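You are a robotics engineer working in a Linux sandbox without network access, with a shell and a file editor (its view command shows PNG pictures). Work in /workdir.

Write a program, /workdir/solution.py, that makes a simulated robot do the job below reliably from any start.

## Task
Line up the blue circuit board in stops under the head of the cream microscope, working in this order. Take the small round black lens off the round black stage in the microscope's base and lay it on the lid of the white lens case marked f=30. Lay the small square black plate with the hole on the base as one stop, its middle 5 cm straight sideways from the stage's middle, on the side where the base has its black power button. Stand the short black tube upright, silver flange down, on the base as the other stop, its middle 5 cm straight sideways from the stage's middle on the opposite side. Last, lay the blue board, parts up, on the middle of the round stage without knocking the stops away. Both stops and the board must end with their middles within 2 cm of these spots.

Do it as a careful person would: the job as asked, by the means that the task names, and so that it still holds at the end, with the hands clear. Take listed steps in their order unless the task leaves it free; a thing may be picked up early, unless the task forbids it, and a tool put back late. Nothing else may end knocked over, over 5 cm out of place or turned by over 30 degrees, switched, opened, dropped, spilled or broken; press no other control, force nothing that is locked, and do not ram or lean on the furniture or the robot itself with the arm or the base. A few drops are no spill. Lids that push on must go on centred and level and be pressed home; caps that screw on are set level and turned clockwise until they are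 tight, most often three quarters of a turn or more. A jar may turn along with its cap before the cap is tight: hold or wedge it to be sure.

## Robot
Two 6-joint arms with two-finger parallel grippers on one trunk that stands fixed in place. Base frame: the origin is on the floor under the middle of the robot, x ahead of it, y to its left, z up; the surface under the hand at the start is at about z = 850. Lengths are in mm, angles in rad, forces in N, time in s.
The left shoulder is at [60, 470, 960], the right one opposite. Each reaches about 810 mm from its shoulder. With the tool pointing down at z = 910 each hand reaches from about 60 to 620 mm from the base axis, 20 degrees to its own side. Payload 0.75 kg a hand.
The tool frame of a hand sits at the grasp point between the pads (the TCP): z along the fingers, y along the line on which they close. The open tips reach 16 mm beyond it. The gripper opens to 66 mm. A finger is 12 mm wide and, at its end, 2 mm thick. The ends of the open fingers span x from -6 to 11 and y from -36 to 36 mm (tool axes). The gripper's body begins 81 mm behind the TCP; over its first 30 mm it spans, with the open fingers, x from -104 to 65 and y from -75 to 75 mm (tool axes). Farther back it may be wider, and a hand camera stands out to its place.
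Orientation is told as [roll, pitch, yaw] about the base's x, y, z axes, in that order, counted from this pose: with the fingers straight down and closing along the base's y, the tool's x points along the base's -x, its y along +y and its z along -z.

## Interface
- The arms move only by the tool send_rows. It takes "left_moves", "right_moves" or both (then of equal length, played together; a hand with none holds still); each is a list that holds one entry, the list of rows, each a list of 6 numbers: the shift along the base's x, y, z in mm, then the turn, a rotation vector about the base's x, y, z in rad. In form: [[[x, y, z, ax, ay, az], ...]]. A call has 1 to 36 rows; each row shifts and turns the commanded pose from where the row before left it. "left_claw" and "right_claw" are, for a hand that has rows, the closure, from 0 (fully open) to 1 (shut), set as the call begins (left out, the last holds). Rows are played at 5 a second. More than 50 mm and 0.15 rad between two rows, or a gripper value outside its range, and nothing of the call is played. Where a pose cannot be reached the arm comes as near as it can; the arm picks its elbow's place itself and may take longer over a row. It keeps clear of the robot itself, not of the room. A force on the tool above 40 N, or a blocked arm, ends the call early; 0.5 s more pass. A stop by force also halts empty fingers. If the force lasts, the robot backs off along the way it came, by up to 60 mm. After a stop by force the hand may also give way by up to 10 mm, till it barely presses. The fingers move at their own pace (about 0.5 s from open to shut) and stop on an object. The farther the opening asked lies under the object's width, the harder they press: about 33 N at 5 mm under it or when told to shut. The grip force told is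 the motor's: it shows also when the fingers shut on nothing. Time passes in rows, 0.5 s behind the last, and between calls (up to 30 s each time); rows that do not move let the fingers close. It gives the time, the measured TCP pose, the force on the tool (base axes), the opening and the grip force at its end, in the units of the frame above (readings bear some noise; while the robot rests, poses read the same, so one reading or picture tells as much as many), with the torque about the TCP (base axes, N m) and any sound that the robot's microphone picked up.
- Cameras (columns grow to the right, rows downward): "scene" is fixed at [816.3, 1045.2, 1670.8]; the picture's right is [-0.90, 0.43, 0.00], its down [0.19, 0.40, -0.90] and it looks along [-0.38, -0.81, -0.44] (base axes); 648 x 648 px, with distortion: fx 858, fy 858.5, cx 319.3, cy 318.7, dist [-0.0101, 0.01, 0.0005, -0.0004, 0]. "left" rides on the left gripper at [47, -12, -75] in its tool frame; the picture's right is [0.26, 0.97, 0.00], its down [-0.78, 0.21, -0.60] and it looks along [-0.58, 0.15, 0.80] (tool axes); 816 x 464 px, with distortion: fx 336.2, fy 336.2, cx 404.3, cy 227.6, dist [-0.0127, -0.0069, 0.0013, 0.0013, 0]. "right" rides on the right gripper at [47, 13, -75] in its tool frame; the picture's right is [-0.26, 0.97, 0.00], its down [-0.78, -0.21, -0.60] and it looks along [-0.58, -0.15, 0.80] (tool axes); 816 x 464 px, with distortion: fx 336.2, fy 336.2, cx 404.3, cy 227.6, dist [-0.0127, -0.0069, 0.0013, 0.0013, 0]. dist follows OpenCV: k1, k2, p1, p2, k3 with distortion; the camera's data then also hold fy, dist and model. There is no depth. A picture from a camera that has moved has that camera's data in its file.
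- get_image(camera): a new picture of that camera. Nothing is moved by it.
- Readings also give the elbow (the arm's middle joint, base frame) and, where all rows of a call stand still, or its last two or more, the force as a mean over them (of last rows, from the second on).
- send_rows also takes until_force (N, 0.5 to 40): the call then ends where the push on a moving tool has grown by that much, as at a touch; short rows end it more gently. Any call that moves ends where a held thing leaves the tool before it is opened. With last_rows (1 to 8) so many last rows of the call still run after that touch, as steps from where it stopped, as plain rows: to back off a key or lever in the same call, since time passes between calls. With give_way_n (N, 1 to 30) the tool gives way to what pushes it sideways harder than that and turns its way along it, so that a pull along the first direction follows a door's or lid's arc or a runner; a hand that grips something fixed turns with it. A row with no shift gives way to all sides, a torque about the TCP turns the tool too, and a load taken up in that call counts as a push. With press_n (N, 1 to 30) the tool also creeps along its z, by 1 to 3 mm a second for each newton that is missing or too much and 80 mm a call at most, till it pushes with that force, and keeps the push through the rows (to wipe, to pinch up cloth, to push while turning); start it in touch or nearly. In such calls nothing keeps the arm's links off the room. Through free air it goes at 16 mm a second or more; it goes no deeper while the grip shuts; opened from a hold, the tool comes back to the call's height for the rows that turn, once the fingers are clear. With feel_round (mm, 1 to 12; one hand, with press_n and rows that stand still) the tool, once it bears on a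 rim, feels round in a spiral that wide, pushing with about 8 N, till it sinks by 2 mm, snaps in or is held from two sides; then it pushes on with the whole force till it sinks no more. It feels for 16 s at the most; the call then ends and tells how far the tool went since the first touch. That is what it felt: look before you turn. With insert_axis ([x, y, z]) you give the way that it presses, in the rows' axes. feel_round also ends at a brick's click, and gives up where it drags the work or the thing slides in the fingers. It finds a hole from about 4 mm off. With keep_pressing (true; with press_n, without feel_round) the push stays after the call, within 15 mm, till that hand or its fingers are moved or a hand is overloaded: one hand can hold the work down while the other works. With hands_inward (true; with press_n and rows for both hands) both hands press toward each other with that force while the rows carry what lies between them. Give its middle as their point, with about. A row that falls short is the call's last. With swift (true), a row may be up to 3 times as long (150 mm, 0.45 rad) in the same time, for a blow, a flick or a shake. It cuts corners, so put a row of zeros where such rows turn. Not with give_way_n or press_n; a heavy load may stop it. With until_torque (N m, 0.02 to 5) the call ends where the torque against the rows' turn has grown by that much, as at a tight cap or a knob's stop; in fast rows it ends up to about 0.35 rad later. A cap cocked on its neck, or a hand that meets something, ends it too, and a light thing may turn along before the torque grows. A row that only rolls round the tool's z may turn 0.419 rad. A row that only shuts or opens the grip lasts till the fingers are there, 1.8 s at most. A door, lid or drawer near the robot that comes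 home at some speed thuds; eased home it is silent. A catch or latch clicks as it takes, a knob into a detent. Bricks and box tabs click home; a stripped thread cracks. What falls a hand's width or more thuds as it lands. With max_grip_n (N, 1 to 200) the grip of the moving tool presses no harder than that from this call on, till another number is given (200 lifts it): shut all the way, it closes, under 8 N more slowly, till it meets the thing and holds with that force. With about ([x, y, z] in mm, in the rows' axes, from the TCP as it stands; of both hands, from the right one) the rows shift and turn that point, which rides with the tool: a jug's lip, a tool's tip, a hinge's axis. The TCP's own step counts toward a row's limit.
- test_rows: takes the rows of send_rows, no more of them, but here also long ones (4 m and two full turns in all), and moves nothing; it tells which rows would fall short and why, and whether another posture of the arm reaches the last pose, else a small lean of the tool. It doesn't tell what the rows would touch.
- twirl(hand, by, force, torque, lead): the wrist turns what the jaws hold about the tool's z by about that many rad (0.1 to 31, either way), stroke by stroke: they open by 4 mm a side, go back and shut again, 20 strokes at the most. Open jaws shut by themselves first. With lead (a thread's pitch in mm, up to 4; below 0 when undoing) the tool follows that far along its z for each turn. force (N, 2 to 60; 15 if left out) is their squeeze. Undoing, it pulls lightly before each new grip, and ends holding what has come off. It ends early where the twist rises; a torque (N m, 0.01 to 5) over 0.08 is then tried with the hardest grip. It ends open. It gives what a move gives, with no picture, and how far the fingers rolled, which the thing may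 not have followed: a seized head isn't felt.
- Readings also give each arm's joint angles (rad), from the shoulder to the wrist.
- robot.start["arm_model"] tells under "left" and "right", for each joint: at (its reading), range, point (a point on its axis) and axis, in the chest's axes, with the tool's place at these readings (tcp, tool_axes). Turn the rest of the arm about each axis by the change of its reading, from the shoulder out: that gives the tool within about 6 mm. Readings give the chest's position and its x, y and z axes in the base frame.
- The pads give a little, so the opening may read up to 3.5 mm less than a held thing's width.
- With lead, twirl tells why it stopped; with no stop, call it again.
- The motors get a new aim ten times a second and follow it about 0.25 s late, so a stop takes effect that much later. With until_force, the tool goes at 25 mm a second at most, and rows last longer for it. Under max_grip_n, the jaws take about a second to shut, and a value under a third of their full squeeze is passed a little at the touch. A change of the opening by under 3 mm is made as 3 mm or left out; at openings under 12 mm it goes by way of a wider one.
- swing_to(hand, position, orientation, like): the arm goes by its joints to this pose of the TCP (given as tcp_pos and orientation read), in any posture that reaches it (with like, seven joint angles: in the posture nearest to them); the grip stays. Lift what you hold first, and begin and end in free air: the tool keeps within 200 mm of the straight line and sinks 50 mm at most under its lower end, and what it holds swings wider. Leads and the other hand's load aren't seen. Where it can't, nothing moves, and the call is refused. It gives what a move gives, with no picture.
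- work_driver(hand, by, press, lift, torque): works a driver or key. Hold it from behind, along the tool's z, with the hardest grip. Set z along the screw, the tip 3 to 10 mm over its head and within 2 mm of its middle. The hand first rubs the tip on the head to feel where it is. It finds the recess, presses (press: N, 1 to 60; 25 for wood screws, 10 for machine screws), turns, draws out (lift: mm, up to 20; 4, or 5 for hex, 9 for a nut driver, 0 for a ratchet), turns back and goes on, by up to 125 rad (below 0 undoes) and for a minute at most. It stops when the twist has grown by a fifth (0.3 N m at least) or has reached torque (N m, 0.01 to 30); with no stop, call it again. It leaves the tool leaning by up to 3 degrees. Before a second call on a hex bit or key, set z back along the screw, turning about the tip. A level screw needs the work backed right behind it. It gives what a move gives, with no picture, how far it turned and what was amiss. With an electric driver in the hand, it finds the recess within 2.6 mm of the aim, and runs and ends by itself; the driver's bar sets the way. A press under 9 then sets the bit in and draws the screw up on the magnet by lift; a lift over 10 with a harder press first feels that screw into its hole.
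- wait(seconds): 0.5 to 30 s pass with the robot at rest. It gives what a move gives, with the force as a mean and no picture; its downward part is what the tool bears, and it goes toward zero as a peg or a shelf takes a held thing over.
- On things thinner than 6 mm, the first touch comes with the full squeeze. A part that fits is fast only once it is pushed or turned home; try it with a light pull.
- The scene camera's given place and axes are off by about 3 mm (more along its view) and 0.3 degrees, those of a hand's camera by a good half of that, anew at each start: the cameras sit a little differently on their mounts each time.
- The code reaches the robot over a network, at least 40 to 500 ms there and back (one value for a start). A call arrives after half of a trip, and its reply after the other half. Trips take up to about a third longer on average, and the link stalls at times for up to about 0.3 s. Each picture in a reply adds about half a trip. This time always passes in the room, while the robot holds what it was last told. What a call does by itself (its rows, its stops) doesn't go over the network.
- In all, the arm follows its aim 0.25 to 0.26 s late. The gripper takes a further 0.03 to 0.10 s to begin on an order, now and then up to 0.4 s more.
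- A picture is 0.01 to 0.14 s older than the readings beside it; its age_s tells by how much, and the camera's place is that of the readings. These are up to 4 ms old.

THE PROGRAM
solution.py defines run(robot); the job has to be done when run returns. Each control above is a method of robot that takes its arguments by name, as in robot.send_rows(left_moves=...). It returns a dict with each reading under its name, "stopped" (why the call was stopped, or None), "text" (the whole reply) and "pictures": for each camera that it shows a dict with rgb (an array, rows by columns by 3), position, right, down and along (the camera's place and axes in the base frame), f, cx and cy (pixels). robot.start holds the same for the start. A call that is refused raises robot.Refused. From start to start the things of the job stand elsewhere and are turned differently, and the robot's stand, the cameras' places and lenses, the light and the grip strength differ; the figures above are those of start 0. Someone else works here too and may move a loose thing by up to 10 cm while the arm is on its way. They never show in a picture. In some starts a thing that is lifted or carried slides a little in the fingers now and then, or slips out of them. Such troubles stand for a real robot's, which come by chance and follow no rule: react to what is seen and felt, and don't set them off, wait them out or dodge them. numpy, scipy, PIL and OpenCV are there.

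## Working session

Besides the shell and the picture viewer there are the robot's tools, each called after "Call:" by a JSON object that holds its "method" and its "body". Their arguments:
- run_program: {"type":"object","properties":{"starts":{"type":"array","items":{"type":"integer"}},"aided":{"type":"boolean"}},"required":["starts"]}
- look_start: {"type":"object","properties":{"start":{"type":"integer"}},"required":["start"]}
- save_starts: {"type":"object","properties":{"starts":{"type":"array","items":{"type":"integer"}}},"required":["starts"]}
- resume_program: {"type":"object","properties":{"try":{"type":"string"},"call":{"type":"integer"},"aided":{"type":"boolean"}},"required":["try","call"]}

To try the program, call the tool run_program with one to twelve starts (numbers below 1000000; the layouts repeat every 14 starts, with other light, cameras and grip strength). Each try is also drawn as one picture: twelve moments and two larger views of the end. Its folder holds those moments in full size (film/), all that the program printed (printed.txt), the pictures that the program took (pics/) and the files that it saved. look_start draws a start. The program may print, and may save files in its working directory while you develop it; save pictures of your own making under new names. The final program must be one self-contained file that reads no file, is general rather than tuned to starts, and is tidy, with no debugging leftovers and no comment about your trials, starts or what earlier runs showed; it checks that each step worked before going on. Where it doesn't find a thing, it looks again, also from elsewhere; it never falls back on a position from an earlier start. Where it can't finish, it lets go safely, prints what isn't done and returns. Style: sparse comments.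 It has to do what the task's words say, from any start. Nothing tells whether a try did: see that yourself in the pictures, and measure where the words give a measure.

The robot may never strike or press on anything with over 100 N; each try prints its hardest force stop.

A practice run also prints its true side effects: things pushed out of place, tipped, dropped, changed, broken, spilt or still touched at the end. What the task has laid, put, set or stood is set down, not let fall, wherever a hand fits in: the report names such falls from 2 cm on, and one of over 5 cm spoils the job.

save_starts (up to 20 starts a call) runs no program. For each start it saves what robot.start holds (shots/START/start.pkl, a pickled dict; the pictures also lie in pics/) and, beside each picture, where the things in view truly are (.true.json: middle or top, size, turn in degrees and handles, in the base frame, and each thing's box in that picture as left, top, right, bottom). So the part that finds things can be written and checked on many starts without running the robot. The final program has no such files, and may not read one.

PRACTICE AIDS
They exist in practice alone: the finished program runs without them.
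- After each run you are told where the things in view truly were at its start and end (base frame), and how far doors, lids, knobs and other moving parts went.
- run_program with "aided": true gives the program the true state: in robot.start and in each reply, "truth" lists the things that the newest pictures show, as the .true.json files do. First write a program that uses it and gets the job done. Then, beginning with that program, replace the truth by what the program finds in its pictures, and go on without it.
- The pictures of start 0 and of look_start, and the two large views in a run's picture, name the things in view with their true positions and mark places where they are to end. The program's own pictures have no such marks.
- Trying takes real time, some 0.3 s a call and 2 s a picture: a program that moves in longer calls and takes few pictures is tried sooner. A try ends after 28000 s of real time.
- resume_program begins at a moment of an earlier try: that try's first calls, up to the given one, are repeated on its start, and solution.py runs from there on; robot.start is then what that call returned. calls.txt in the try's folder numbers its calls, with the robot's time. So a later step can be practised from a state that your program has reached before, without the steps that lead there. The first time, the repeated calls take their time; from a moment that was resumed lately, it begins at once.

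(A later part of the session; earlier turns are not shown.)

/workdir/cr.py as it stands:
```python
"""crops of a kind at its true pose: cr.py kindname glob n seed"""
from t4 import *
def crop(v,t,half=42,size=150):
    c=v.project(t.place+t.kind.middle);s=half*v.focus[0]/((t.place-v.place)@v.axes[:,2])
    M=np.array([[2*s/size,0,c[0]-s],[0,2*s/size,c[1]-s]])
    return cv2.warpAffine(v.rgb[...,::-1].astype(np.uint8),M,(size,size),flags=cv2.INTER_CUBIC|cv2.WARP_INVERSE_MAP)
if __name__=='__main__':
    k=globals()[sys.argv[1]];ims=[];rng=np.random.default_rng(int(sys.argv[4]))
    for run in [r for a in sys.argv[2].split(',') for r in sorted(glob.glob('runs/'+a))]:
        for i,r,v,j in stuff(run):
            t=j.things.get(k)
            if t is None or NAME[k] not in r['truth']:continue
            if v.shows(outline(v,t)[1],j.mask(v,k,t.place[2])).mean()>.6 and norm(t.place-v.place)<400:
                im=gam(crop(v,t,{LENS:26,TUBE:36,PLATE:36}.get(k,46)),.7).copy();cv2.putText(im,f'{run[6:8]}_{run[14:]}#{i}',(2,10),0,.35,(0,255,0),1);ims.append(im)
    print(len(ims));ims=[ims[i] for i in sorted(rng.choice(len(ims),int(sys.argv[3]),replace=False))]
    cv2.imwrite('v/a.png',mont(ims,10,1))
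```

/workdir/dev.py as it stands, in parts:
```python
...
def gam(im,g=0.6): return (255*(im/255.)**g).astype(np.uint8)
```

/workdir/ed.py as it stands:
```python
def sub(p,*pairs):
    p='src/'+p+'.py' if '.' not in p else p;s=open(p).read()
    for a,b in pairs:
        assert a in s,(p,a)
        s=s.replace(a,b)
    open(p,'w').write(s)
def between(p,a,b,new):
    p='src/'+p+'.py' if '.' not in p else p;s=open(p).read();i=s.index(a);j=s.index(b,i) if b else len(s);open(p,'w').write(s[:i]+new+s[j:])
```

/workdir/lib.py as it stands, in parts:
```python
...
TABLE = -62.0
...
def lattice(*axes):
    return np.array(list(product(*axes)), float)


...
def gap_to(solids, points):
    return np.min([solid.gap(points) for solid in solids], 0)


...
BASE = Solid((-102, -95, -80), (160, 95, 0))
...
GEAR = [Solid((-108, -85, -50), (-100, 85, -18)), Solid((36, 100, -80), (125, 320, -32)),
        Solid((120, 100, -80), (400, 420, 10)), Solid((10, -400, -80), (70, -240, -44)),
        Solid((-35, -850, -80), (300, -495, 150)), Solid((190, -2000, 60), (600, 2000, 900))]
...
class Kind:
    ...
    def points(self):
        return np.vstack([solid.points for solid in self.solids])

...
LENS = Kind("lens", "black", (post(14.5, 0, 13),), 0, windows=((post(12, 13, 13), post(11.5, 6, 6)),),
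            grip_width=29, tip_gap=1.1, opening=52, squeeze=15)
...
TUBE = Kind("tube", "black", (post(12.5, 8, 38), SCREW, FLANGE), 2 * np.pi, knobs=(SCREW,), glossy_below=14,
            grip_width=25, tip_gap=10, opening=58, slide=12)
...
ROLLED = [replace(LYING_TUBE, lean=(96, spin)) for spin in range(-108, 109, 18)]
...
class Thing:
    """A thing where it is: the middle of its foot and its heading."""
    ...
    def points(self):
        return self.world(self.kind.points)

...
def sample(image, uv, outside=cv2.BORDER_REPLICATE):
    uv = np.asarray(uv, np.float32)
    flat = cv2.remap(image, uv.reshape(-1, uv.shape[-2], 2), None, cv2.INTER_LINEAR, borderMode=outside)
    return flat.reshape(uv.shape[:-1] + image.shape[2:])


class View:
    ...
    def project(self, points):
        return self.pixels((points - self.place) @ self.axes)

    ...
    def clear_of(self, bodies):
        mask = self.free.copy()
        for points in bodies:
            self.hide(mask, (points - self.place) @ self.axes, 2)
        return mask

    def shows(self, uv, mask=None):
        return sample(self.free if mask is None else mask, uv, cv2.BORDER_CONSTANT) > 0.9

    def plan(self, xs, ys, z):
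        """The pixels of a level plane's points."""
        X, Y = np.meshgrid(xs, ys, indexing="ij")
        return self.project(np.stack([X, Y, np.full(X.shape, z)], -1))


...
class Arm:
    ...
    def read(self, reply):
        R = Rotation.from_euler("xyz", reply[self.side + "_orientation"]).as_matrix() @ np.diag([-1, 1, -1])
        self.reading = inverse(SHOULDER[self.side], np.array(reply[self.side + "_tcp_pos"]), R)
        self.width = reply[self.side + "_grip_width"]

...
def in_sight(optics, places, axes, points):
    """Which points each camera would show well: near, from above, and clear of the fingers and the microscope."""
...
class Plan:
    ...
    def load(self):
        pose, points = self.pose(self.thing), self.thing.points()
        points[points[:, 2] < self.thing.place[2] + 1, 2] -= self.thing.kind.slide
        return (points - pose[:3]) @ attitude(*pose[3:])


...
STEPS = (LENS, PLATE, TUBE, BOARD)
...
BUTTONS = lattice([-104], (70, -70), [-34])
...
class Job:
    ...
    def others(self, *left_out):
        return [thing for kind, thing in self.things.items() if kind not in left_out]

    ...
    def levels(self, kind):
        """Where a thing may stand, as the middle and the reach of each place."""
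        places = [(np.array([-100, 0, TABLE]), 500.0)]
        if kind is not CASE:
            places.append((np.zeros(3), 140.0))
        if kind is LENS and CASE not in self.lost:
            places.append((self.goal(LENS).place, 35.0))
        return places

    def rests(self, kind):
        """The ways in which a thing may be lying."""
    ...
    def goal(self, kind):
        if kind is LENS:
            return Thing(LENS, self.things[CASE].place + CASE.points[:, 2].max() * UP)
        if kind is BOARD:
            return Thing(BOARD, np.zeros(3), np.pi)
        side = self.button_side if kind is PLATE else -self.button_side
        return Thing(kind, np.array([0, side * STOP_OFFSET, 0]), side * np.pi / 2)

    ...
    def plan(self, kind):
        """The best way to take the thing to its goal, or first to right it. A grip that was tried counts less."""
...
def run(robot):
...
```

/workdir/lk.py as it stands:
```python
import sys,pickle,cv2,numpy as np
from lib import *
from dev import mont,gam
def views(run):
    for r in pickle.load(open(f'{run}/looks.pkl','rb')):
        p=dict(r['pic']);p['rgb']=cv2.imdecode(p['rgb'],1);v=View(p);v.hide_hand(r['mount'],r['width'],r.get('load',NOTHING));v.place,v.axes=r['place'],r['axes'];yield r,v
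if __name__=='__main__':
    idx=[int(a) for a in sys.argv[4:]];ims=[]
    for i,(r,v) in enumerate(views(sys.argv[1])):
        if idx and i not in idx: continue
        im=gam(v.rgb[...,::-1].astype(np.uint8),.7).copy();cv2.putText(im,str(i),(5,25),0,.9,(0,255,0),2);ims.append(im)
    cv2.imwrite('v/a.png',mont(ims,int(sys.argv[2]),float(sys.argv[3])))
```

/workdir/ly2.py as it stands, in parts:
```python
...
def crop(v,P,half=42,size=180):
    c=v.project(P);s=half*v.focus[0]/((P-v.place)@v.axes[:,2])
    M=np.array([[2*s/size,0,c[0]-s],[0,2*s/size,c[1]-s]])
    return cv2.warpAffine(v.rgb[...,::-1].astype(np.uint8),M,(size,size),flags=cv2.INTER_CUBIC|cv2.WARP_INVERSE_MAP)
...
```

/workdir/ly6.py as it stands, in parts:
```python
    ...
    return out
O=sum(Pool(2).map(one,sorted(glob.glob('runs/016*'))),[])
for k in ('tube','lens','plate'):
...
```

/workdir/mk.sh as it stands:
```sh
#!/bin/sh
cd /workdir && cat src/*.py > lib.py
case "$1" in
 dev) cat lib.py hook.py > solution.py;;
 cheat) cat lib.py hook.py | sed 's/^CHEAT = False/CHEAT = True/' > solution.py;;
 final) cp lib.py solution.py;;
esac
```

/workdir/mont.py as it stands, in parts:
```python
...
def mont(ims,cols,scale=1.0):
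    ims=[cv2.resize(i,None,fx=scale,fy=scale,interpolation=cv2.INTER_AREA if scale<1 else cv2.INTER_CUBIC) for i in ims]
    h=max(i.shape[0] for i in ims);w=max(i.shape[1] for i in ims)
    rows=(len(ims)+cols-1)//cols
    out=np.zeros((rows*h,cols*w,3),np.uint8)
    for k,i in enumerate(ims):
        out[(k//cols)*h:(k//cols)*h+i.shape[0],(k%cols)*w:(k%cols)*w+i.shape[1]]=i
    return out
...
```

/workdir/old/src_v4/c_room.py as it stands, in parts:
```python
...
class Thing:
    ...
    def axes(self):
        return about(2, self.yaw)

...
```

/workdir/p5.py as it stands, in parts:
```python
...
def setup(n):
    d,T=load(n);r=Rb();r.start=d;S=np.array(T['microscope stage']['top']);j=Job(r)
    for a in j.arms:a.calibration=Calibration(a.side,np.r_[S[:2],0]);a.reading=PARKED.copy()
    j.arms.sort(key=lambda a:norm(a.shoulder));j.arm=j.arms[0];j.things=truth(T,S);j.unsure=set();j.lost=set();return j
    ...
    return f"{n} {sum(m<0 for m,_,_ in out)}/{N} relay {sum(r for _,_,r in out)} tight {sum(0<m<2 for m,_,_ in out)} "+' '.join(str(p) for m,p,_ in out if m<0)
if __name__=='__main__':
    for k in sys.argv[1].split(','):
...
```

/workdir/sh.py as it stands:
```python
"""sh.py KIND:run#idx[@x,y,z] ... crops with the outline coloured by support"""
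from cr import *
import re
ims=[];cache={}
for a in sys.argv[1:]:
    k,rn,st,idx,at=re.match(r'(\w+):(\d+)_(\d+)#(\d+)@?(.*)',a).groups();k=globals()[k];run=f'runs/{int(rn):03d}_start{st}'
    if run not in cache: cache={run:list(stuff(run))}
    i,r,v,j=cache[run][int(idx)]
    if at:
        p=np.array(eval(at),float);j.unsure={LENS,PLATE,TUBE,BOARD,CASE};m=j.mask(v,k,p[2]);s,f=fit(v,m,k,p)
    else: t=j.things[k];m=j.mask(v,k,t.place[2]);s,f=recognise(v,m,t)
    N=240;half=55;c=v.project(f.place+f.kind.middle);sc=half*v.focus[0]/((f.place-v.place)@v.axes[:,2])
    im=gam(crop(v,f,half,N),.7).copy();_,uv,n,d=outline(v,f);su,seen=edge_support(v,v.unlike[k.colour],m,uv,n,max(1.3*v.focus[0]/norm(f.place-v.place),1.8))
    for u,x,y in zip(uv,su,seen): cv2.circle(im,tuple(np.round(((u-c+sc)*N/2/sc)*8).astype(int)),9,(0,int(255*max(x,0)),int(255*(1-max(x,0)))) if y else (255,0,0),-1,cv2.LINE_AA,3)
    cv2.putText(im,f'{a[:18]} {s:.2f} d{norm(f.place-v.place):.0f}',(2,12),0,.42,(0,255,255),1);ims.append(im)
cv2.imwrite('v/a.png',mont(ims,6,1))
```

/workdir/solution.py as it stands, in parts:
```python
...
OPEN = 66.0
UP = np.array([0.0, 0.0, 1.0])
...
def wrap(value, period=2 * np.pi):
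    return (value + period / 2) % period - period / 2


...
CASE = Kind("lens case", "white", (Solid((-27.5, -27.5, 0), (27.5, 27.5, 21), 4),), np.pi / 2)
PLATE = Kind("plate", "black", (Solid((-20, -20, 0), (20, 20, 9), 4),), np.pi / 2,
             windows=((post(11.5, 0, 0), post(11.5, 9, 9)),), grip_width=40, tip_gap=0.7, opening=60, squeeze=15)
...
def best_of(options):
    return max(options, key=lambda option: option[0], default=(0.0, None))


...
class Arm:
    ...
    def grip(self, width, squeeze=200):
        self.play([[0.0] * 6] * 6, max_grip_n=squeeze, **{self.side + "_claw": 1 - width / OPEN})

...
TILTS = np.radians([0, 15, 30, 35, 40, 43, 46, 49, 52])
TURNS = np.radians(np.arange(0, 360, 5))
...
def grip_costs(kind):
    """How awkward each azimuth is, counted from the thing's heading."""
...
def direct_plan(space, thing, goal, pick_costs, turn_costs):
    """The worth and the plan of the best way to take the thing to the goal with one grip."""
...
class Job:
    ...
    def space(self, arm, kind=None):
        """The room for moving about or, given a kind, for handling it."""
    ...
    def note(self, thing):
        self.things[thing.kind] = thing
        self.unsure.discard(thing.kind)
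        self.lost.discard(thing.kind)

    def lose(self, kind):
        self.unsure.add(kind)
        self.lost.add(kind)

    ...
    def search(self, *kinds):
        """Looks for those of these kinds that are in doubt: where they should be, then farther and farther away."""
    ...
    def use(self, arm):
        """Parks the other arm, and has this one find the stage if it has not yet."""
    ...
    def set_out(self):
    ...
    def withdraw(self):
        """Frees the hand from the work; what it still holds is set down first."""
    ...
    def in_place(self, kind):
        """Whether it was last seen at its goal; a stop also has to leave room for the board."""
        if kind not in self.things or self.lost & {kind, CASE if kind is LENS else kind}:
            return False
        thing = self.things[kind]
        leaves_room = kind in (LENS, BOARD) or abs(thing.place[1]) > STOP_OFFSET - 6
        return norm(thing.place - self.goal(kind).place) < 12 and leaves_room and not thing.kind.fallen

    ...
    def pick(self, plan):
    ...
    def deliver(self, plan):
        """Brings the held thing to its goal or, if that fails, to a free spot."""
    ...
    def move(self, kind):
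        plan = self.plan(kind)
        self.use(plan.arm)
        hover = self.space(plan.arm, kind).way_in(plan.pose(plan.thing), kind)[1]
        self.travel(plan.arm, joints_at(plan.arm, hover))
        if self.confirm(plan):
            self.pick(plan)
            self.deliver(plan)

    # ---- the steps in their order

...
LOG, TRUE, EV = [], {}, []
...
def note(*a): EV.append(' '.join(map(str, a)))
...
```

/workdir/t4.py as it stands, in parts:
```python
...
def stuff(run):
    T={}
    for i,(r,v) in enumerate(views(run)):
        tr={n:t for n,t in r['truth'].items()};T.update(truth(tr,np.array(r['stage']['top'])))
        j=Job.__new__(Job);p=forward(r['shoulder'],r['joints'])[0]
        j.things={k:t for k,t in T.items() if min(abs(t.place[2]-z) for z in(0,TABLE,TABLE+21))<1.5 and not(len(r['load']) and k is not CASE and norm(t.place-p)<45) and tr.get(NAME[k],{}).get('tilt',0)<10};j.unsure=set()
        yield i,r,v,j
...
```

```bash
cd /workdir && export OMP_NUM_THREADS=1 OPENBLAS_NUM_THREADS=1 && sed -i 's/j.unsure=set()$/j.unsure=set();j.lost=set();j.handled=set()/' t4.py && grep "PLAN\|TROUBLE" runs/016_start150/events.txt | cut -c1-110; python - <<'E'
import pickle
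for i,r in enumerate(pickle.load(open('runs/016_start150/looks.pkl','rb'))):
    t=r['truth'];print(i,r['call'],[ (k[11:16],{a:b for a,b in v.items() if a not in('name','centre','size','yaw','foot_top_z')}) for k,v in t.items() if 'focus' in k or k=='microscope head'],end=' ') if any('focus' in k or k=='microscope head' for k in t) and i>17 else 0
E
python sh.py TUBE:22_159#22 TUBE:22_159#26 TUBE:22_159#27 TUBE:22_159#28 TUBE:22_159#29 TUBE:22_159#30 TUBE:22_159#31 TUBE:22_159#32 TUBE:22_159#33 TUBE:22_159#34 TUBE:22_159#35
```

```text
PLAN lens left m8.3 tilt 52 az 5>5 [ 0.1 -1.   0. ] > [-198.9  196.8  -41. ]
PLAN plate left m8.2 tilt 35 az -40>0 [-145.1  -86.7  -62. ] > [ 0. 52.  0.]
PLAN tube right m6.4 tilt 46 az 76>75 [ -54.3 -129.4  -62. ] > [-160.  -60.  -62.]
PLAN tube left m3.8 tilt 35 az -39>5 [-161.4  -55.4  -62. ] > [  0. -52.   0.]
PLAN board left m4.5 tilt 46 az -60>-60 [ -40.3 -232.6  -62. ] > [0. 0. 0.]
18 70 [('head', {'moves': 'slides', 'axis': [0.0, 0.0, 1.0], 'now': 23.8, 'shut_open': [0.0, 24.0]}), ('focus', {'handles': [[730.0, 111.0, 1000.0]], 'moves': 'turns', 'axis': [0.0, 1.0, 0.0], 'pivot': [730.0, 122.0, 1000.0], 'now': 297.3, 'shut_open': [0.0, 300.0]})] 19 72 [('focus', {'handles': [[730.0, 111.0, 1000.0]], 'moves': 'turns', 'axis': [0.0, 1.0, 0.0], 'pivot': [730.0, 122.0, 1000.0], 'now': 297.3, 'shut_open': [0.0, 300.0]}), ('head', {'moves': 'slides', 'axis': [0.0, 0.0, 1.0], 'now': 23.8, 'shut_open': [0.0, 24.0]})] 20 75 [('focus', {'handles': [[730.0, 111.0, 1000.0]], 'moves': 'turns', 'axis': [0.0, 1.0, 0.0], 'pivot': [730.0, 122.0, 1000.0], 'now': 297.3, 'shut_open': [0.0, 300.0]}), ('head', {'moves': 'slides', 'axis': [0.0, 0.0, 1.0], 'now': 23.8, 'shut_open': [0.0, 24.0]})] 21 85 [('head', {'moves': 'slides', 'axis': [0.0, 0.0, 1.0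], 'now': 23.8, 'shut_open': [0.0, 24.0]}), ('focus', {'handles': [[730.0, 111.0, 1000.0]], 'moves': 'turns', 'axis': [0.0, 1.0, 0.0], 'pivot': [730.0, 122.0, 1000.0], 'now': 297.3, 'shut_open': [0.0, 300.0]})] 22 87 [('head', {'moves': 'slides', 'axis': [0.0, 0.0, 1.0], 'now': 23.8, 'shut_open': [0.0, 24.0]}), ('focus', {'handles': [[730.0, 111.0, 1000.0]], 'moves': 'turns', 'axis': [0.0, 1.0, 0.0], 'pivot': [730.0, 122.0, 1000.0], 'now': 297.3, 'shut_open': [0.0, 300.0]})] 23 94 [('head', {'moves': 'slides', 'axis': [0.0, 0.0, 1.0], 'now': 23.8, 'shut_open': [0.0, 24.0]}), ('focus', {'handles': [[730.0, 111.0, 1000.0]], 'moves': 'turns', 'axis': [0.0, 1.0, 0.0], 'pivot': [730.0, 122.0, 1000.0], 'now': 297.3, 'shut_open': [0.0, 300.0]})] 24 98 [('head', {'moves': 'slides', 'axis': [0.0, 0.0, 1.0], 'now': 23.8, 'shut_open': [0.0, 24.0]}), ('focus', {'handles': [[730.0, 111.0, 1000.0]], 'moves': 'turns', 'axis': [0.0, 1.0, 0.0], 'pivot': [730.0, 122.0, 1000.0], 'now': 297.3, 'shut_open': [0.0, 300.0]})] 25 102 [('head', {'moves': 'slides', 'axis': [0.0, 0.0, 1.0], 'now': 23.8, 'shut_open': [0.0, 24.0]}), ('focus', {'handles': [[730.0, 111.0, 1000.0]], 'moves': 'turns', 'axis': [0.0, 1.0, 0.0], 'pivot': [730.0, 122.0, 1000.0], 'now': 297.3, 'shut_open': [0.0, 300.0]})] 26 108 [('head', {'moves': 'slides', 'axis': [0.0, 0.0, 1.0], 'now': 23.8, 'shut_open': [0.0, 24.0]}), ('focus', {'handles': [[730.0, 111.0, 1000.0]], 'moves': 'turns', 'axis': [0.0, 1.0, 0.0], 'pivot': [730.0, 122.0, 1000.0], 'now': 297.3, 'shut_open': [0.0, 300.0]})] 27 114 [('focus', {'handles': [[730.0, 111.0, 1000.0]], 'moves': 'turns', 'axis': [0.0, 1.0, 0.0], 'pivot': [730.0, 122.0, 1000.0], 'now': 297.3, 'shut_open': [0.0, 300.0]}), ('head', {'moves': 'slides', 'axis': [0.0, 0.0, 1.0], 'now': 23.8, 'shut_open':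 [0.0, 24.0]})] 28 121 [('head', {'moves': 'slides', 'axis': [0.0, 0.0, 1.0], 'now': 24.0, 'shut_open': [0.0, 24.0]}), ('focus', {'handles': [[730.0, 111.0, 1000.0]], 'moves': 'turns', 'axis': [0.0, 1.0, 0.0], 'pivot': [730.0, 122.0, 1000.0], 'now': 300.0, 'shut_open': [0.0, 300.0]})] 29 124 [('focus', {'handles': [[730.0, 111.0, 1000.0]], 'moves': 'turns', 'axis': [0.0, 1.0, 0.0], 'pivot': [730.0, 122.0, 1000.0], 'now': 300.0, 'shut_open': [0.0, 300.0]}), ('head', {'moves': 'slides', 'axis': [0.0, 0.0, 1.0], 'now': 24.0, 'shut_open': [0.0, 24.0]})] 30 127 [('focus', {'handles': [[730.0, 111.0, 1000.0]], 'moves': 'turns', 'axis': [0.0, 1.0, 0.0], 'pivot': [730.0, 122.0, 1000.0], 'now': 300.0, 'shut_open': [0.0, 300.0]}), ('head', {'moves': 'slides', 'axis': [0.0, 0.0, 1.0], 'now': 24.0, 'shut_open': [0.0, 24.0]})] 31 133 [('head', {'moves': 'slides', 'axis': [0.0, 0.0, 1.0], 'now': 24.0, 'shut_open': [0.0, 24.0]}), ('focus', {'handles': [[730.0, 111.0, 1000.0]], 'moves': 'turns', 'axis': [0.0, 1.0, 0.0], 'pivot': [730.0, 122.0, 1000.0], 'now': 300.0, 'shut_open': [0.0, 300.0]})] 32 135 [('focus', {'handles': [[730.0, 111.0, 1000.0]], 'moves': 'turns', 'axis': [0.0, 1.0, 0.0], 'pivot': [730.0, 122.0, 1000.0], 'now': 300.0, 'shut_open': [0.0, 300.0]}), ('head', {'moves': 'slides', 'axis': [0.0, 0.0, 1.0], 'now': 24.0, 'shut_open': [0.0, 24.0]})] 33 142 [('head', {'moves': 'slides', 'axis': [0.0, 0.0, 1.0], 'now': 24.0, 'shut_open': [0.0, 24.0]}), ('focus', {'handles': [[730.0, 111.0, 1000.0]], 'moves': 'turns', 'axis': [0.0, 1.0, 0.0], 'pivot': [730.0, 122.0, 1000.0], 'now': 300.0, 'shut_open': [0.0, 300.0]})] 34 145 [('head', {'moves': 'slides', 'axis': [0.0, 0.0, 1.0], 'now': 24.0, 'shut_open': [0.0, 24.0]}), ('focus', {'handles': [[730.0, 111.0, 1000.0]], 'moves': 'turns',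 'axis': [0.0, 1.0, 0.0], 'pivot': [730.0, 122.0, 1000.0], 'now': 300.0, 'shut_open': [0.0, 300.0]})] 35 147 [('head', {'moves': 'slides', 'axis': [0.0, 0.0, 1.0], 'now': 24.0, 'shut_open': [0.0, 24.0]}), ('focus', {'handles': [[730.0, 111.0, 1000.0]], 'moves': 'turns', 'axis': [0.0, 1.0, 0.0], 'pivot': [730.0, 122.0, 1000.0], 'now': 300.0, 'shut_open': [0.0, 300.0]})] 
```

View /workdir/v/a.png

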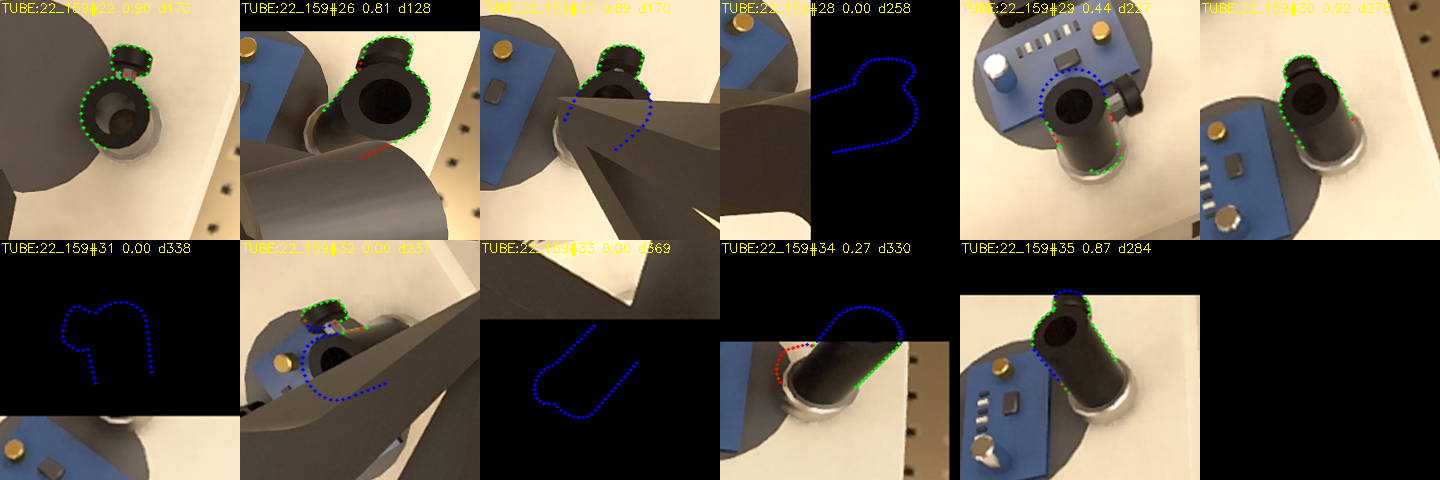

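```bash
cd /workdir && export OMP_NUM_THREADS=1 OPENBLAS_NUM_THREADS=1 && python - <<'E'
from ed import *
sub('j_job',('''            places.append((self.goal(LENS).place, 35.0))
''','''            places.append((self.goal(LENS).place, 35.0))
        if kind in self.things:
            places.append((self.things[kind].place, 25.0))
'''))
E
./mk.sh dev; python fake.py 0 3 0 0 0 q | tail -1
cat > fb.py <<'E'
from lk import *
from ly2 import crop
ims=[]
for i,(r,v) in enumerate(views('runs/013_start107')):
    t=r['truth'].get('photodiode board')
    if t and t.get('tilt',0)>100:
        P=np.array(t['centre'])-r['stage']['top']
        if v.shows(v.project(P[None]))[0] and len(ims)<16: ims.append(gam(crop(v,P,50),.7).copy());last=t,P
print(last)
cv2.imwrite('v/a.png',mont(ims,8,1))
E
python fb.py; python m9.py '01[0-9]*' 2>&1 | tail -30 | cut -c1-200
```

```text
3 of 3
({'name': 'photodiode board', 'centre': [434.0, -219.0, 855.0], 'size': [70.0, 45.0, 17.0], 'yaw': -168.0, 'tilt': 171, 'foot_top_z': [841.0, 869.0]}, array([-116., -219.,  -57.]))
13_105  | l 1 1 | p 1 1 | t -1 -1 | b -0 -0
13_106  | l -1 -2 | p OUT(go1 row 20) | p OUT(go0 row 9) | p -0 -0 | t | b -1 0t3
13_107  | l -0 0 | p -1 -1 | t -1 -1 | b OUT(go0 row 17)
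14_106  | l -1 -1 -2 -1 | b 0 0 | b -1 -1 | p | p | b -0 -1 | b 1t6 1t6 | b -0 -1 | b 1t7 2t7 | p | p OUT(go1 row 25) | b -1 -1 | b -0 -1 | b -0 -2 | b -0 -1 | p 2 2 | p -0 -1 | b -1 -1 | b -1 -1 | b 
14_17  | l -1 -1 | b | b | p -1 -1 | p -1 -1 | b | b -1 -2 | b 2t4 1t4 | b | p -1 3 | p -1 -1 | b | b | b | b | p 2 2 | p 2 2 | b | b | b -2 -1 | b -1 -0 | p -1 -0 | p 4 3 | b | b -1 -2
14_3  | l -1 -1 | b -1 -1 | b -1 -1 | p OUT(go1 row 28) | p -1 -1 | b -1 -1 | b 0t3 0 | b -2 -2 | b OUT(go0 row 13) | p OUT(go1 row 9) | p -0 0 | p -1 -1 | p 3 3 | p 0 0 | p 3 3
14_9  | l -2 -1 | b 1t44 -1 | b 1t3 0t3 | p -0 -1 | p OUT(go0 row 8) | b -1 -1 | b 2t7 1t6 | b -1 -1 | p -1 -1 | p -1 1 | b -1 -1 | b -1 -1 | b -1 -1 | b -0 -0 | p -0 -0 | p -1 -1 | b -0 -1 | b -1 -0 
15_112  | l -1 -2 | p -1 0 | t -0 1 | b -1 0
15_116  | l 2 2 | p -2 -2 | t -2 -3 | b 11t14 7t6
15_117  | l 1 | l -0 3 | p -1 -1 | t -0 3 | b 2t10 2t9
15_118  | l -1 | l 3 2 | p -0 0 | t -0 0 | b -1 -1
16_140  | l -2 -1 | p 2t3 2t3 | t -0 -1 | b 1t4 1t4
16_141  | l 3 6t3 | p 1 1 | t 0 -1 | b 0 -0
16_142  | l -1t3 -1t27 -1t3 -0t3 | p -1 -0 | t -1 -1 | b 0 -0
16_143  | l -1 -1 | p -1 -0 | t -1 -2 | b -1 0
16_144  | l -1 -1 | p -1 -2 | t 16t57 stop 17t58 OUT(go11 row 7) | t | t | b -1 -2
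16_145  | l -1 -1 | p -1 -2 | t -1 -0 | b -1 -1
16_146  | l -0 -0 | p -0 2 | t -0 -0 | b OUT(go1 row 10) | b -1 -0
16_147  | l 0 0 | p 0 -1 | t -2 -1 | b -0 -1
16_148  | l -1 -1 | p OUT(go1 row 9) | p OUT(go1 row 14) | p -1 -2 | t -2 -2 | b OUT(go1 row 9) | b -1 -0
16_149  | l 0 -0 | p 0 0 | t -1 -1 | b -1 -0
16_150  | l 1 0 | p -1 -1 | t 0 0 | t 1 1 | b -1 -1
16_151  | l 1 1 | p -1 -1 | t -1 -2 | b -1 -1
17_144  | t -1
18_144  | t -1 -1
19_106  | t 1 1 1 0 | t 2 2 2 2 | t -0 OUT(go0 row 9) | t -1 -1 -1 -1 | t -1 -1 -1 -1 | t -1 -1 -1 -1 | t -1 -1 -0 -0 | t -1 OUT(go0 row 8) | t -1 -1 -1 -1 | t 0 0 0 0 | t -0 -1 0 -1 | t -0 -0 1 -0 | 
19_144  | t -0 -0 -0 0 | t -0 0 0 -0 | t 0 1 1 -0 | t -2 -2 -1 -1 | t -0 -0 0 -0 | t 0 OUT(go0 row 14)
19_148  | t -0 -0 -0 -0 | t -0 -0 0 -0 | t -0 -0 -0 0 | t -1 21 21 21 | t -1 -1 -1 -1 | t -1 -1 -1 -1 | t -1 -1 -1 -1 | t -1 -1 -0 0 | t -0 -1 -0 -1 | t 1 1 1 2 | t -1 -2 -1 -1 | t 0 0 0 0 | t -2 -3 -
19_6  | t -0 0 -0 0 | t -0 0 -0 -0 | t 2 21 22 22 | t -0 0 -0 -0 | t -1 -1 -1 -2 | t -1 0 -1 -1 | t -1 -1 -0 -0 | t -2 -2 -2 -1 | t -0 0 0 -0 | t 0 0 OUT(go1 row 8)
19_9  | t -0 -0 -1 -0 | t -0 0 -1 -0 | t -0 -0 -0 -0 | t 0 -0 -0 1 | t -1 -1 OUT(go1 row 7)
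```

View /workdir/v/a.png

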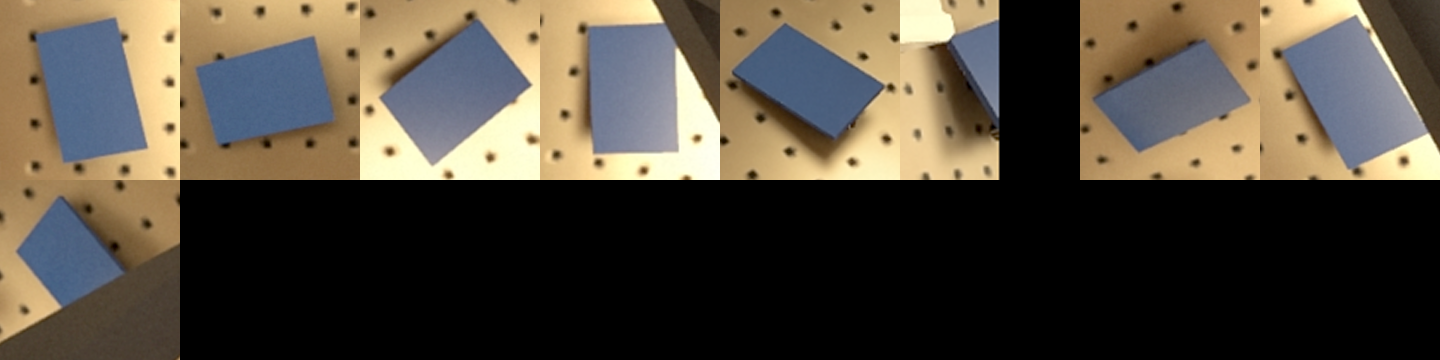

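```bash
cd /workdir && cat p5.py | head -30; sed -n 1,200p fake.py | grep -n "def \|class " 
```

```text
"""coverage of the planner for moved things: p5.py KIND n"""
import sys,time
from lib import *
from dev import load
from t3 import truth
from multiprocessing import Pool
np.set_printoptions(precision=0,suppress=True,linewidth=200)
class Rb:Refused=KeyError
def setup(n):
    d,T=load(n);r=Rb();r.start=d;S=np.array(T['microscope stage']['top']);j=Job(r)
    for a in j.arms:a.calibration=Calibration(a.side,np.r_[S[:2],0]);a.reading=PARKED.copy()
    j.arms.sort(key=lambda a:norm(a.shoulder));j.arm=j.arms[0];j.things=truth(T,S);j.unsure=set();j.lost=set();return j
def spots(n,k,N):
    rng=np.random.default_rng(n);j=setup(n);t=j.things[k];size=max(norm(Thing(k,np.zeros(3)).points()[:,:2]));o=[]
    while len(o)<N:
        p=t.place+rng.uniform(50,100)*heading(rng.uniform(0,7));u=replace(t,place=p);P=u.points()
        if k is LENS:
            if BASE.gap(P*[1,1,0]-40*UP).max()>0 or gap_to(UPPER_WORKS,P).min()<8:continue
        elif P[:,0].min()<-292 or gap_to([BASE]+GEAR+j.others(k),np.vstack([P,p])*[1,1,0]+(TABLE+3)*UP).min()<10:continue
        o.append(u)
    return o
def one(a):
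    n,k,N=a;k=globals()[k];out=[]
    for u in spots(n,k,N):
        j=setup(n);j.things[k]=u
        kk=LENS if k is CASE else k
        for b in STEPS[:STEPS.index(kk)]:j.things[b]=j.goal(b)
        try:p=j.plan(kk);out.append((p.merit,u.place[:2],norm(p.goal.place-j.goal(kk).place)>1))
        except Trouble:out.append((-1,u.place[:2],0))
    return f"{n} {sum(m<0 for m,_,_ in out)}/{N} relay {sum(r for _,_,r in out)} tight {sum(0<m<2 for m,_,_ in out)} "+' '.join(str(p) for m,p,_ in out if m<0)
8:class Refused(Exception):pass
9:class Fake:
11:    def __init__(s,n,seed,pm,ps,pf):
16:    def free(s,k,p0,r):
25:    def reply(s,stop=None):
30:    def get_image(s,camera):return s.reply()
31:    def send_rows(s,**k):
62:def flook(job,doubted=()):
76:def plan(j,k):
79:def one(n,seed,pm=0,ps=0,pf=0):
```

```bash
cd /workdir && export OMP_NUM_THREADS=1 OPENBLAS_NUM_THREADS=1 && cat > p8.py <<'E'
"""coverage of righting: p8.py where n"""
from p5 import *
def one(a):
    n,where,N=a;rng=np.random.default_rng(n);out=[]
    while len(out)<N:
        j=setup(n);t0=j.things[TUBE]
        for b in STEPS[:2]:j.things[b]=j.goal(b)
        if where=='base':p=np.r_[rng.uniform(-80,30),rng.uniform(-75,5),0]
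        else:
            s=rng.uniform(0,1);p=(t0.place*s+(1-s)*np.array([-130,-52,TABLE]))+np.r_[rng.normal(0,20,2),0];p[2]=TABLE
        u=Thing(ROLLED[rng.integers(13)],p,rng.uniform(-np.pi,np.pi));P=u.points()
        if P[:,0].min()<-292 or gap_to(j.others(TUBE),P).min()<1 or where!='base' and gap_to([BASE]+GEAR,P).min()<1:continue
        j.things[TUBE]=u;s='';c=time.process_time()
        for step in range(5):
            try:pl=j.plan(TUBE)
            except Trouble:s+='X';break
            j.arm=pl.arm;g=pl.goal;s+='r' if g.kind.swing else 'l' if g.kind.fallen else 'g' if not g.on_table else 's'
            j.things[TUBE]=replace(g,kind=TUBE) if g.kind.swing else g
            if s[-1]=='g':break
        out.append(s+(f'{p[:2]}{np.degrees(u.yaw):.0f}' if s[-1]!='g' else ''))
    return n,out
if __name__=='__main__':
    ok=tot=0
    for n,o in Pool(2).imap(one,[(n,sys.argv[1],int(sys.argv[2])) for n in range(14)]):
        print(n,*o);ok+=sum(a[-1]=='g' for a in o);tot+=len(o)
    print(ok,tot)
E
time python p8.py table 6; time python p8.py base 6
```

```text
0 rg rg lrg rg X[-140.  -40.]61 lrg
1 X[-128.  -44.]104 rg lrg X[ -99. -124.]3 rg rg
2 rg rg rg rg lrg rg
3 lrg rg rg rg rg lrg
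4 rg lrg rg lrg rg rg
5 lrg lrg rg rg lrg X[-126.  -36.]-98
6 lrg rg lrg lrg lrg lrg
7 rg rg rg rg rg rg
8 lrg lrg lrg rg rg rg
9 rg rg rg rg rg rg
10 rg rg lllll[ -59. -165.]-78 lrg X[ -84. -127.]-15 lrg
11 lrg lrg lrg rg lrg rg
12 lrg rg lrg rg rg rg
13 lrg rg rg rg lrg rg
78 84
0 lrg X[ 9. -2.]38 rg lrg rg lrg
1 lrg rg rg rg rg rg
2 lrg lrg rg rg rg rg
3 rg rg rg rg X[1. 2.]53 lrg
4 lrg X[-13. -45.]109 lrg lrg X[ 28. -45.]154 lrg
5 lrg rg rg lrg X[19. -7.]-3 rg
6 rg X[ 29. -24.]63 lrg lrsss[ 14. -74.]172 X[ 11. -12.]-105 rg
7 lrg lrg X[ 10. -11.]-71 rg rg lrg
8 rg rsssg lrg lrg rg lrg
9 rg lrg rg rg rg rg
10 X[ 25. -58.]-126 X[-24. -64.]68 X[ 13. -41.]117 lllll[-43. -29.]91 lrg rg
11 lrg lrg rg lrg rg lrg
12 lrg rg lrg lrg lrg rg
13 X[15. -7.]-86 rg rg rg lrg X[ 10. -35.]-91
69 84
real	1m58.024s
user	3m41.197s
sys	0m3.431s

real	2m12.246s
user	4m16.049s
sys	0m3.560s
```

```bash
cd /workdir && export OMP_NUM_THREADS=1 OPENBLAS_NUM_THREADS=1 && python - <<'E'
from ed import *
sub('j_job',('''            self.pick(plan)
            self.deliver(plan)
''','''            self.pick(plan)
            self.deliver(plan)
            self.tried[kind][:] = 0
'''))
E
cat > exp6.py <<'E'

# ======== experiment: lay the tube down on the base, then let the job go on
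LAY = replace(TUBE, swing=np.radians(-96), tip_gap=9, slide=0)
_work = Job.work
def work(job):
    job.set_out(); job.use(job.arm); job.search(CASE, *STEPS)
    rng = np.random.default_rng(int(job.robot.start['right_tcp_pos'][0] * 10)); S = np.array(TRUE['microscope stage']['top'])
    def state(): t = TRUE['post holder']; return f"{(np.array(t['centre']) - S).round()}t{t.get('tilt', 0)}"
    def do(plan):
        job.plan = lambda k: plan
        try: job.move(TUBE)
        except Trouble as e: print('setup', str(e)[:80])
        finally: del job.plan
        job.withdraw(); job.arm.grip(OPEN)
    for k in (LENS, PLATE):
        for _ in range(3):
            try:
                job.withdraw(); job.arm.grip(OPEN); job.search(k, CASE)
                if not job.in_place(k): job.move(k)
            except Trouble as e: print('setup', str(e)[:80])
    for _ in range(6):
        job.search(TUBE); t = job.things[TUBE]
        if t.kind.fallen and not t.on_table: break
        for _ in range(30):
            turn = np.abs(wrap(TURNS - rng.uniform(0, 7))) * 4
            if t.kind.fallen:
                c = grip_costs(t.kind); goal = Thing(t.kind, np.array([rng.uniform(-60, 10), rng.uniform(-62, -15), 0.0])); c = np.minimum(c, np.roll(c, 36)) + 0 * TILTS[:, None]
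            else:
                goal = Thing(LAY, np.array([rng.uniform(-220, -150), rng.uniform(-120, 120), TABLE])); c = grip_costs(TUBE) + 50 * (TILTS[:, None] < .7)
                if gap_to(job.others(TUBE), goal.place + 5 * UP) < 40: continue
            plan = best_of(direct_plan(job.space(a, TUBE), t, goal, c, turn) for a in job.arms)[1]
            if plan and plan.merit > 3 and (t.kind.fallen or plan.tilt > .7): break
        if plan: do(plan)
        job.lose(TUBE)
    print('lying at', state()); note('JOB GOES ON')
    job.things[TUBE] = job.goal(TUBE); job.lose(TUBE)
    _work(job)
Job.work = work
E
./mk.sh dev; python fake.py 0 3 0 0 0 q | tail -1; cat exp6.py >> solution.py
```

```text
3 of 3
```

Call:
{"method": "run_program", "body": {"starts": [154,156,160,166], "aided": true}}

```text
start 154: the program ran to its end; ended at 424 s after 179 calls; force stops 0; side effects: none; picture: runs/023_start154/film.png
truly, at the start (base frame, mm): mounted lens middle [550.0, -300.0, 918.0], turned -180.0 degrees; lens case middle [511.0, -108.0, 861.0], turned 86.0 degrees; cage plate middle [290.0, -236.0, 854.0], turned -12.0 degrees; microscope stage top [550.0, -300.0, 912.0], turned -90.0 degrees; post holder middle [319.0, -307.0, 869.0], turned -65.0 degrees; photodiode board middle [371.0, -537.0, 858.0], turned -180.0 degrees; microscope head middle [576.0, -300.0, 1120.0], slid to 23.8 (shut 0.0, open 24.0); microscope zoom knob middle [600.0, -252.0, 1110.0], turned to 0.0 degrees (shut 0.0, open 120.0); stereo microscope middle [580.0, -300.0, 1016.0], turned -90.0 degrees; microscope focus knob middle [680.0, -337.0, 1000.0], turned to 297.3 degrees (shut 0.0, open 300.0); fibre holder middle [590.0, -560.0, 858.0], turned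 180.0 degrees; plastic wrapping film middle [447.0, 118.0, 853.0], its own corners [[559.0, 250.0, 858.0], [320.0, 225.0, 850.0], [357.0, -14.0, 856.0], [546.0, 6.0, 850.0]], 92% lying open
truly, at the end (base frame, mm): mounted lens middle [507.0, -109.0, 878.0], turned 180.0 degrees; lens case middle [511.0, -108.0, 861.0], turned 86.0 degrees; cage plate middle [549.0, -250.0, 916.0], turned 0.0 degrees; microscope stage top [550.0, -300.0, 912.0], turned -90.0 degrees; post holder middle [555.0, -355.0, 931.0], turned -25.0 degrees; photodiode board middle [551.0, -301.0, 920.0], turned -178.0 degrees; microscope head middle [576.0, -300.0, 1120.0], slid to 23.8 (shut 0.0, open 24.0); microscope zoom knob middle [600.0, -252.0, 1110.0], turned to 0.0 degrees (shut 0.0, open 120.0)
truly, parts that move: microscope head slides from 0 (shut) to 24 (open) mm: 23.8 at the start, 23.8 to 23.8 on the way, 23.8 at the end; microscope zoom knob turns from 0 (shut) to 120 (open) degrees: 0 at the start, 0 to 0 on the way, 0 at the end; microscope focus knob turns from 0 (shut) to 300 (open) degrees: 297.3 at the start, 297.3 to 297.3 on the way, 297.3 at the end; stereo microscope power button slides from 0 (shut) to 2 (open) mm: -0 at the start, -0 to -0 on the way, -0 at the end
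lying at [-46. -39.  19.]t95
The lens is on its case and the board lies between the stops.
calls 179 looks 40 t 424 cpu 36 miss 0 bad 1

start 156: the program ran to its end; ended at 472 s after 188 calls; force stops 0; side effects: none; picture: runs/023_start156/film.png
truly, at the start (base frame, mm): mounted lens middle [500.0, -550.0, 918.0], turned -180.0 degrees; lens case middle [423.0, -307.0, 861.0], turned 154.0 degrees; cage plate middle [427.0, -408.0, 854.0], turned 36.0 degrees; microscope stage top [500.0, -550.0, 912.0], turned -90.0 degrees; post holder middle [301.0, -746.0, 869.0], turned 148.0 degrees; photodiode board middle [278.0, -822.0, 858.0], turned -180.0 degrees; microscope head middle [526.0, -550.0, 1120.0], slid to 23.8 (shut 0.0, open 24.0); microscope zoom knob middle [550.0, -502.0, 1110.0], turned to 0.0 degrees (shut 0.0, open 120.0); stereo microscope power button middle [397.0, -480.0, 878.0], slid to -0.0 (shut 0.0, open 2.0); stereo microscope middle [530.0, -550.0, 1016.0], turned -90.0 degrees; parts box middle [575.0, -340.0, 864.0], turned -92.0 degrees
truly, at the end (base frame, mm): mounted lens middle [422.0, -306.0, 878.0], turned -75.0 degrees; lens case middle [423.0, -307.0, 861.0], turned 154.0 degrees; cage plate middle [499.0, -497.0, 916.0], turned 0.0 degrees; microscope stage top [500.0, -550.0, 912.0], turned -90.0 degrees; post holder middle [495.0, -603.0, 931.0], turned -179.0 degrees; photodiode board middle [499.0, -549.0, 920.0], turned -178.0 degrees; microscope head middle [526.0, -550.0, 1120.0], slid to 23.8 (shut 0.0, open 24.0); stereo microscope power button middle [397.0, -480.0, 878.0], slid to -0.0 (shut 0.0, open 2.0); microscope zoom knob middle [550.0, -502.0, 1110.0], turned to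 0.0 degrees (shut 0.0, open 120.0); stereo microscope middle [530.0, -550.0, 1016.0], turned -90.0 degrees
truly, parts that move: microscope head slides from 0 (shut) to 24 (open) mm: 23.8 at the start, 23.8 to 23.8 on the way, 23.8 at the end; microscope zoom knob turns from 0 (shut) to 120 (open) degrees: 0 at the start, 0 to 0 on the way, 0 at the end; stereo microscope power button slides from 0 (shut) to 2 (open) mm: -0 at the start, -0 to -0 on the way, -0 at the end; splicer wind cover turns from 0 (shut) to 100 (open) degrees: -0 at the start, -0 to -0 on the way, -0 at the end; hand power meter power button slides from 0 (shut) to 2 (open) mm: -0 at the start, -0 to -0 on the way, -0 at the end; microscope focus knob turns from 0 (shut) to 300 (open) degrees: 297.3 at the start, 297.3 to 297.3 on the way, 297.3 at the end
lying at [-24. -64.  13.]t97
The lens is on its case and the board lies between the stops.
calls 188 looks 42 t 472 cpu 47 miss 0 bad 5

start 160: the program ran to its end; ended at 451 s after 179 calls; force stops 0; side effects: none; picture: runs/023_start160/film.png
truly, at the start (base frame, mm): mounted lens middle [700.0, -550.0, 918.0], turned 180.0 degrees; lens case middle [531.0, -434.0, 861.0], turned -107.0 degrees; cage plate middle [453.0, -372.0, 854.0], turned 110.0 degrees; microscope stage top [700.0, -550.0, 912.0], turned -90.0 degrees; post holder middle [462.0, -524.0, 869.0], turned 113.0 degrees; photodiode board middle [463.0, -718.0, 858.0], turned 180.0 degrees
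truly, at the end (base frame, mm): mounted lens middle [530.0, -432.0, 878.0], turned -179.0 degrees; lens case middle [531.0, -434.0, 861.0], turned -107.0 degrees; cage plate middle [697.0, -499.0, 916.0], turned 164.0 degrees; microscope stage top [700.0, -550.0, 912.0], turned -90.0 degrees; post holder middle [706.0, -602.0, 931.0], turned 0.0 degrees; photodiode board middle [698.0, -552.0, 920.0], turned 177.0 degrees; stereo microscope power button middle [597.0, -480.0, 878.0], slid to -0.0 (shut 0.0, open 2.0)
truly, parts that move: stereo microscope power button slides from 0 (shut) to 2 (open) mm: -0 at the start, -0 to -0 on the way, -0 at the end; microscope head slides from 0 (shut) to 24 (open) mm: 23.8 at the start, 23.8 to 23.8 on the way, 23.8 at the end; microscope zoom knob turns from 0 (shut) to 120 (open) degrees: 0 at the start, 0 to 0 on the way, 0 at the end; microscope focus knob turns from 0 (shut) to 300 (open) degrees: 297.3 at the start, 297.2 to 297.3 on the way, 297.2 at the end
lying at [-55. -45.  19.]t95
The lens is on its case and the board lies between the stops.
calls 179 looks 38 t 451 cpu 38 miss 0 bad 0

start 166: the program ran to its end; ended at 485 s after 180 calls; force stops 0; side effects: none; picture: runs/023_start166/film.png
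truly, at the start (base frame, mm): mounted lens middle [550.0, 600.0, 918.0], turned -180.0 degrees; lens case middle [349.0, 798.0, 861.0], turned -92.0 degrees; cage plate middle [422.0, 769.0, 854.0], turned -51.0 degrees; microscope stage top [550.0, 600.0, 912.0], turned -90.0 degrees; post holder middle [351.0, 476.0, 869.0], turned -164.0 degrees; photodiode board middle [337.0, 400.0, 858.0], turned -180.0 degrees; hex driver middle [369.0, -362.0, 861.0], turned -120.0 degrees; microscope head middle [576.0, 600.0, 1120.0], slid to 23.8 (shut 0.0, open 24.0); microscope zoom knob middle [600.0, 648.0, 1110.0], turned to 0.0 degrees (shut 0.0, open 120.0); stereo microscope power button middle [447.0, 670.0, 878.0], slid to -0.0 (shut 0.0, open 2.0); fusion splicer splice button middle [563.0, -155.0, 958.0], slid to -0.0 (shut 0.0, open 2.0); stereo microscope middle [580.0, 600.0, 1016.0], turned -90.0 degrees; microscope focus knob middle [680.0, 563.0, 1000.0], turned to 297.3 degrees (shut 0.0, open 300.0); fibre holder middle [590.0, 340.0, 858.0], turned 180.0 degrees; fibre holder middle [590.0, 230.0, 858.0], turned 180.0 degrees; sleeve oven lid middle [693.0, -155.0, 971.0], turned to -0.0 degrees (shut 0.0, open 100.0)
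truly, at the end (base frame, mm): mounted lens middle [349.0, 798.0, 878.0], turned 176.0 degrees; lens case middle [349.0, 798.0, 861.0], turned -92.0 degrees; cage plate middle [549.0, 651.0, 916.0], turned 0.0 degrees; microscope stage top [550.0, 600.0, 912.0], turned -90.0 degrees; post holder middle [551.0, 543.0, 931.0], turned -81.0 degrees; photodiode board middle [548.0, 600.0, 920.0], turned -178.0 degrees; hex driver middle [369.0, -362.0, 861.0], turned -120.0 degrees; microscope head middle [576.0, 600.0, 1120.0], slid to 23.8 (shut 0.0, open 24.0); stereo microscope power button middle [447.0, 670.0, 878.0], slid to -0.0 (shut 0.0, open 2.0); microscope zoom knob middle [600.0, 648.0, 1110.0], turned to 0.0 degrees (shut 0.0, open 120.0)
truly, parts that move: microscope head slides from 0 (shut) to 24 (open) mm: 23.8 at the start, 23.8 to 23.8 on the way, 23.8 at the end; microscope zoom knob turns from 0 (shut) to 120 (open) degrees: 0 at the start, 0 to 0 on the way, 0 at the end; stereo microscope power button slides from 0 (shut) to 2 (open) mm: -0 at the start, -0 to -0 on the way, -0 at the end; fusion splicer splice button slides from 0 (shut) to 2 (open) mm: -0 at the start, -0 to -0 on the way, -0 at the end; microscope focus knob turns from 0 (shut) to 300 (open) degrees: 297.3 at the start, 297.2 to 297.3 on the way, 297.2 at the end; sleeve oven lid turns from 0 (shut) to 100 (open) degrees: -0 at the start, -0 to -0 on the way, -0 at the end
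lying at [-10. -56.  19.]t95
The lens is on its case and the board lies between the stops.
calls 180 looks 39 t 485 cpu 46 miss 0 bad 1
```

```bash
cd /workdir && export OMP_NUM_THREADS=1 OPENBLAS_NUM_THREADS=1 && cat > bt.py <<'E'
from t4 import *
from ly2 import crop
def one(run):
    out=[];ims=[]
    ev=open(run+'/events.txt').read();n=ev[:ev.index('PLAN plate')].count(' look ')
    for i,r,v,j in stuff(run):
        uv=v.project(BUTTONS[:,None]+lattice([0],(-3,0,3),(-3,0,3)))
        if in_sight(v,v.place[None],v.axes[None],BUTTONS).all():
            l,rr=np.median(sample(v.shade,uv),1);ok=v.shows(uv,v.clear_of([t.points() for t in j.things.values()])).all()
            out.append(f"{i}{'*'*(i<n)}:{rr-l:.1f}{'' if ok else 'h'}")
            if not ims: ims.append(gam(crop(v,np.array([-104,0,-34.]),115,240),.7).copy())
    return run[5:],out,ims
R=Pool(2).map(one,sorted(glob.glob('runs/022*')+glob.glob('runs/016*')))
for a,o,_ in R: print(a,*o)
cv2.imwrite('v/a.png',mont([i for r in R for i in r[2]][:12],6,1))
E
python bt.py
```

```text
016_start140 2*:1.0 3*:1.3
016_start141
016_start142
016_start143
016_start144 44:1.0
016_start145 2*:1.1 3*:1.4
016_start146 2*:0.9 3*:0.8
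016_start147 3*:1.2
016_start148 2*:0.9
016_start149
016_start150
016_start151
022_start144
022_start150
022_start152 13:1.0
022_start153 3*:1.0
022_start154 2*:1.1
022_start155 2*:1.0 27:0.9
022_start156
022_start157
022_start158
022_start159 2*:1.0
022_start160 2*:0.9
022_start161
```

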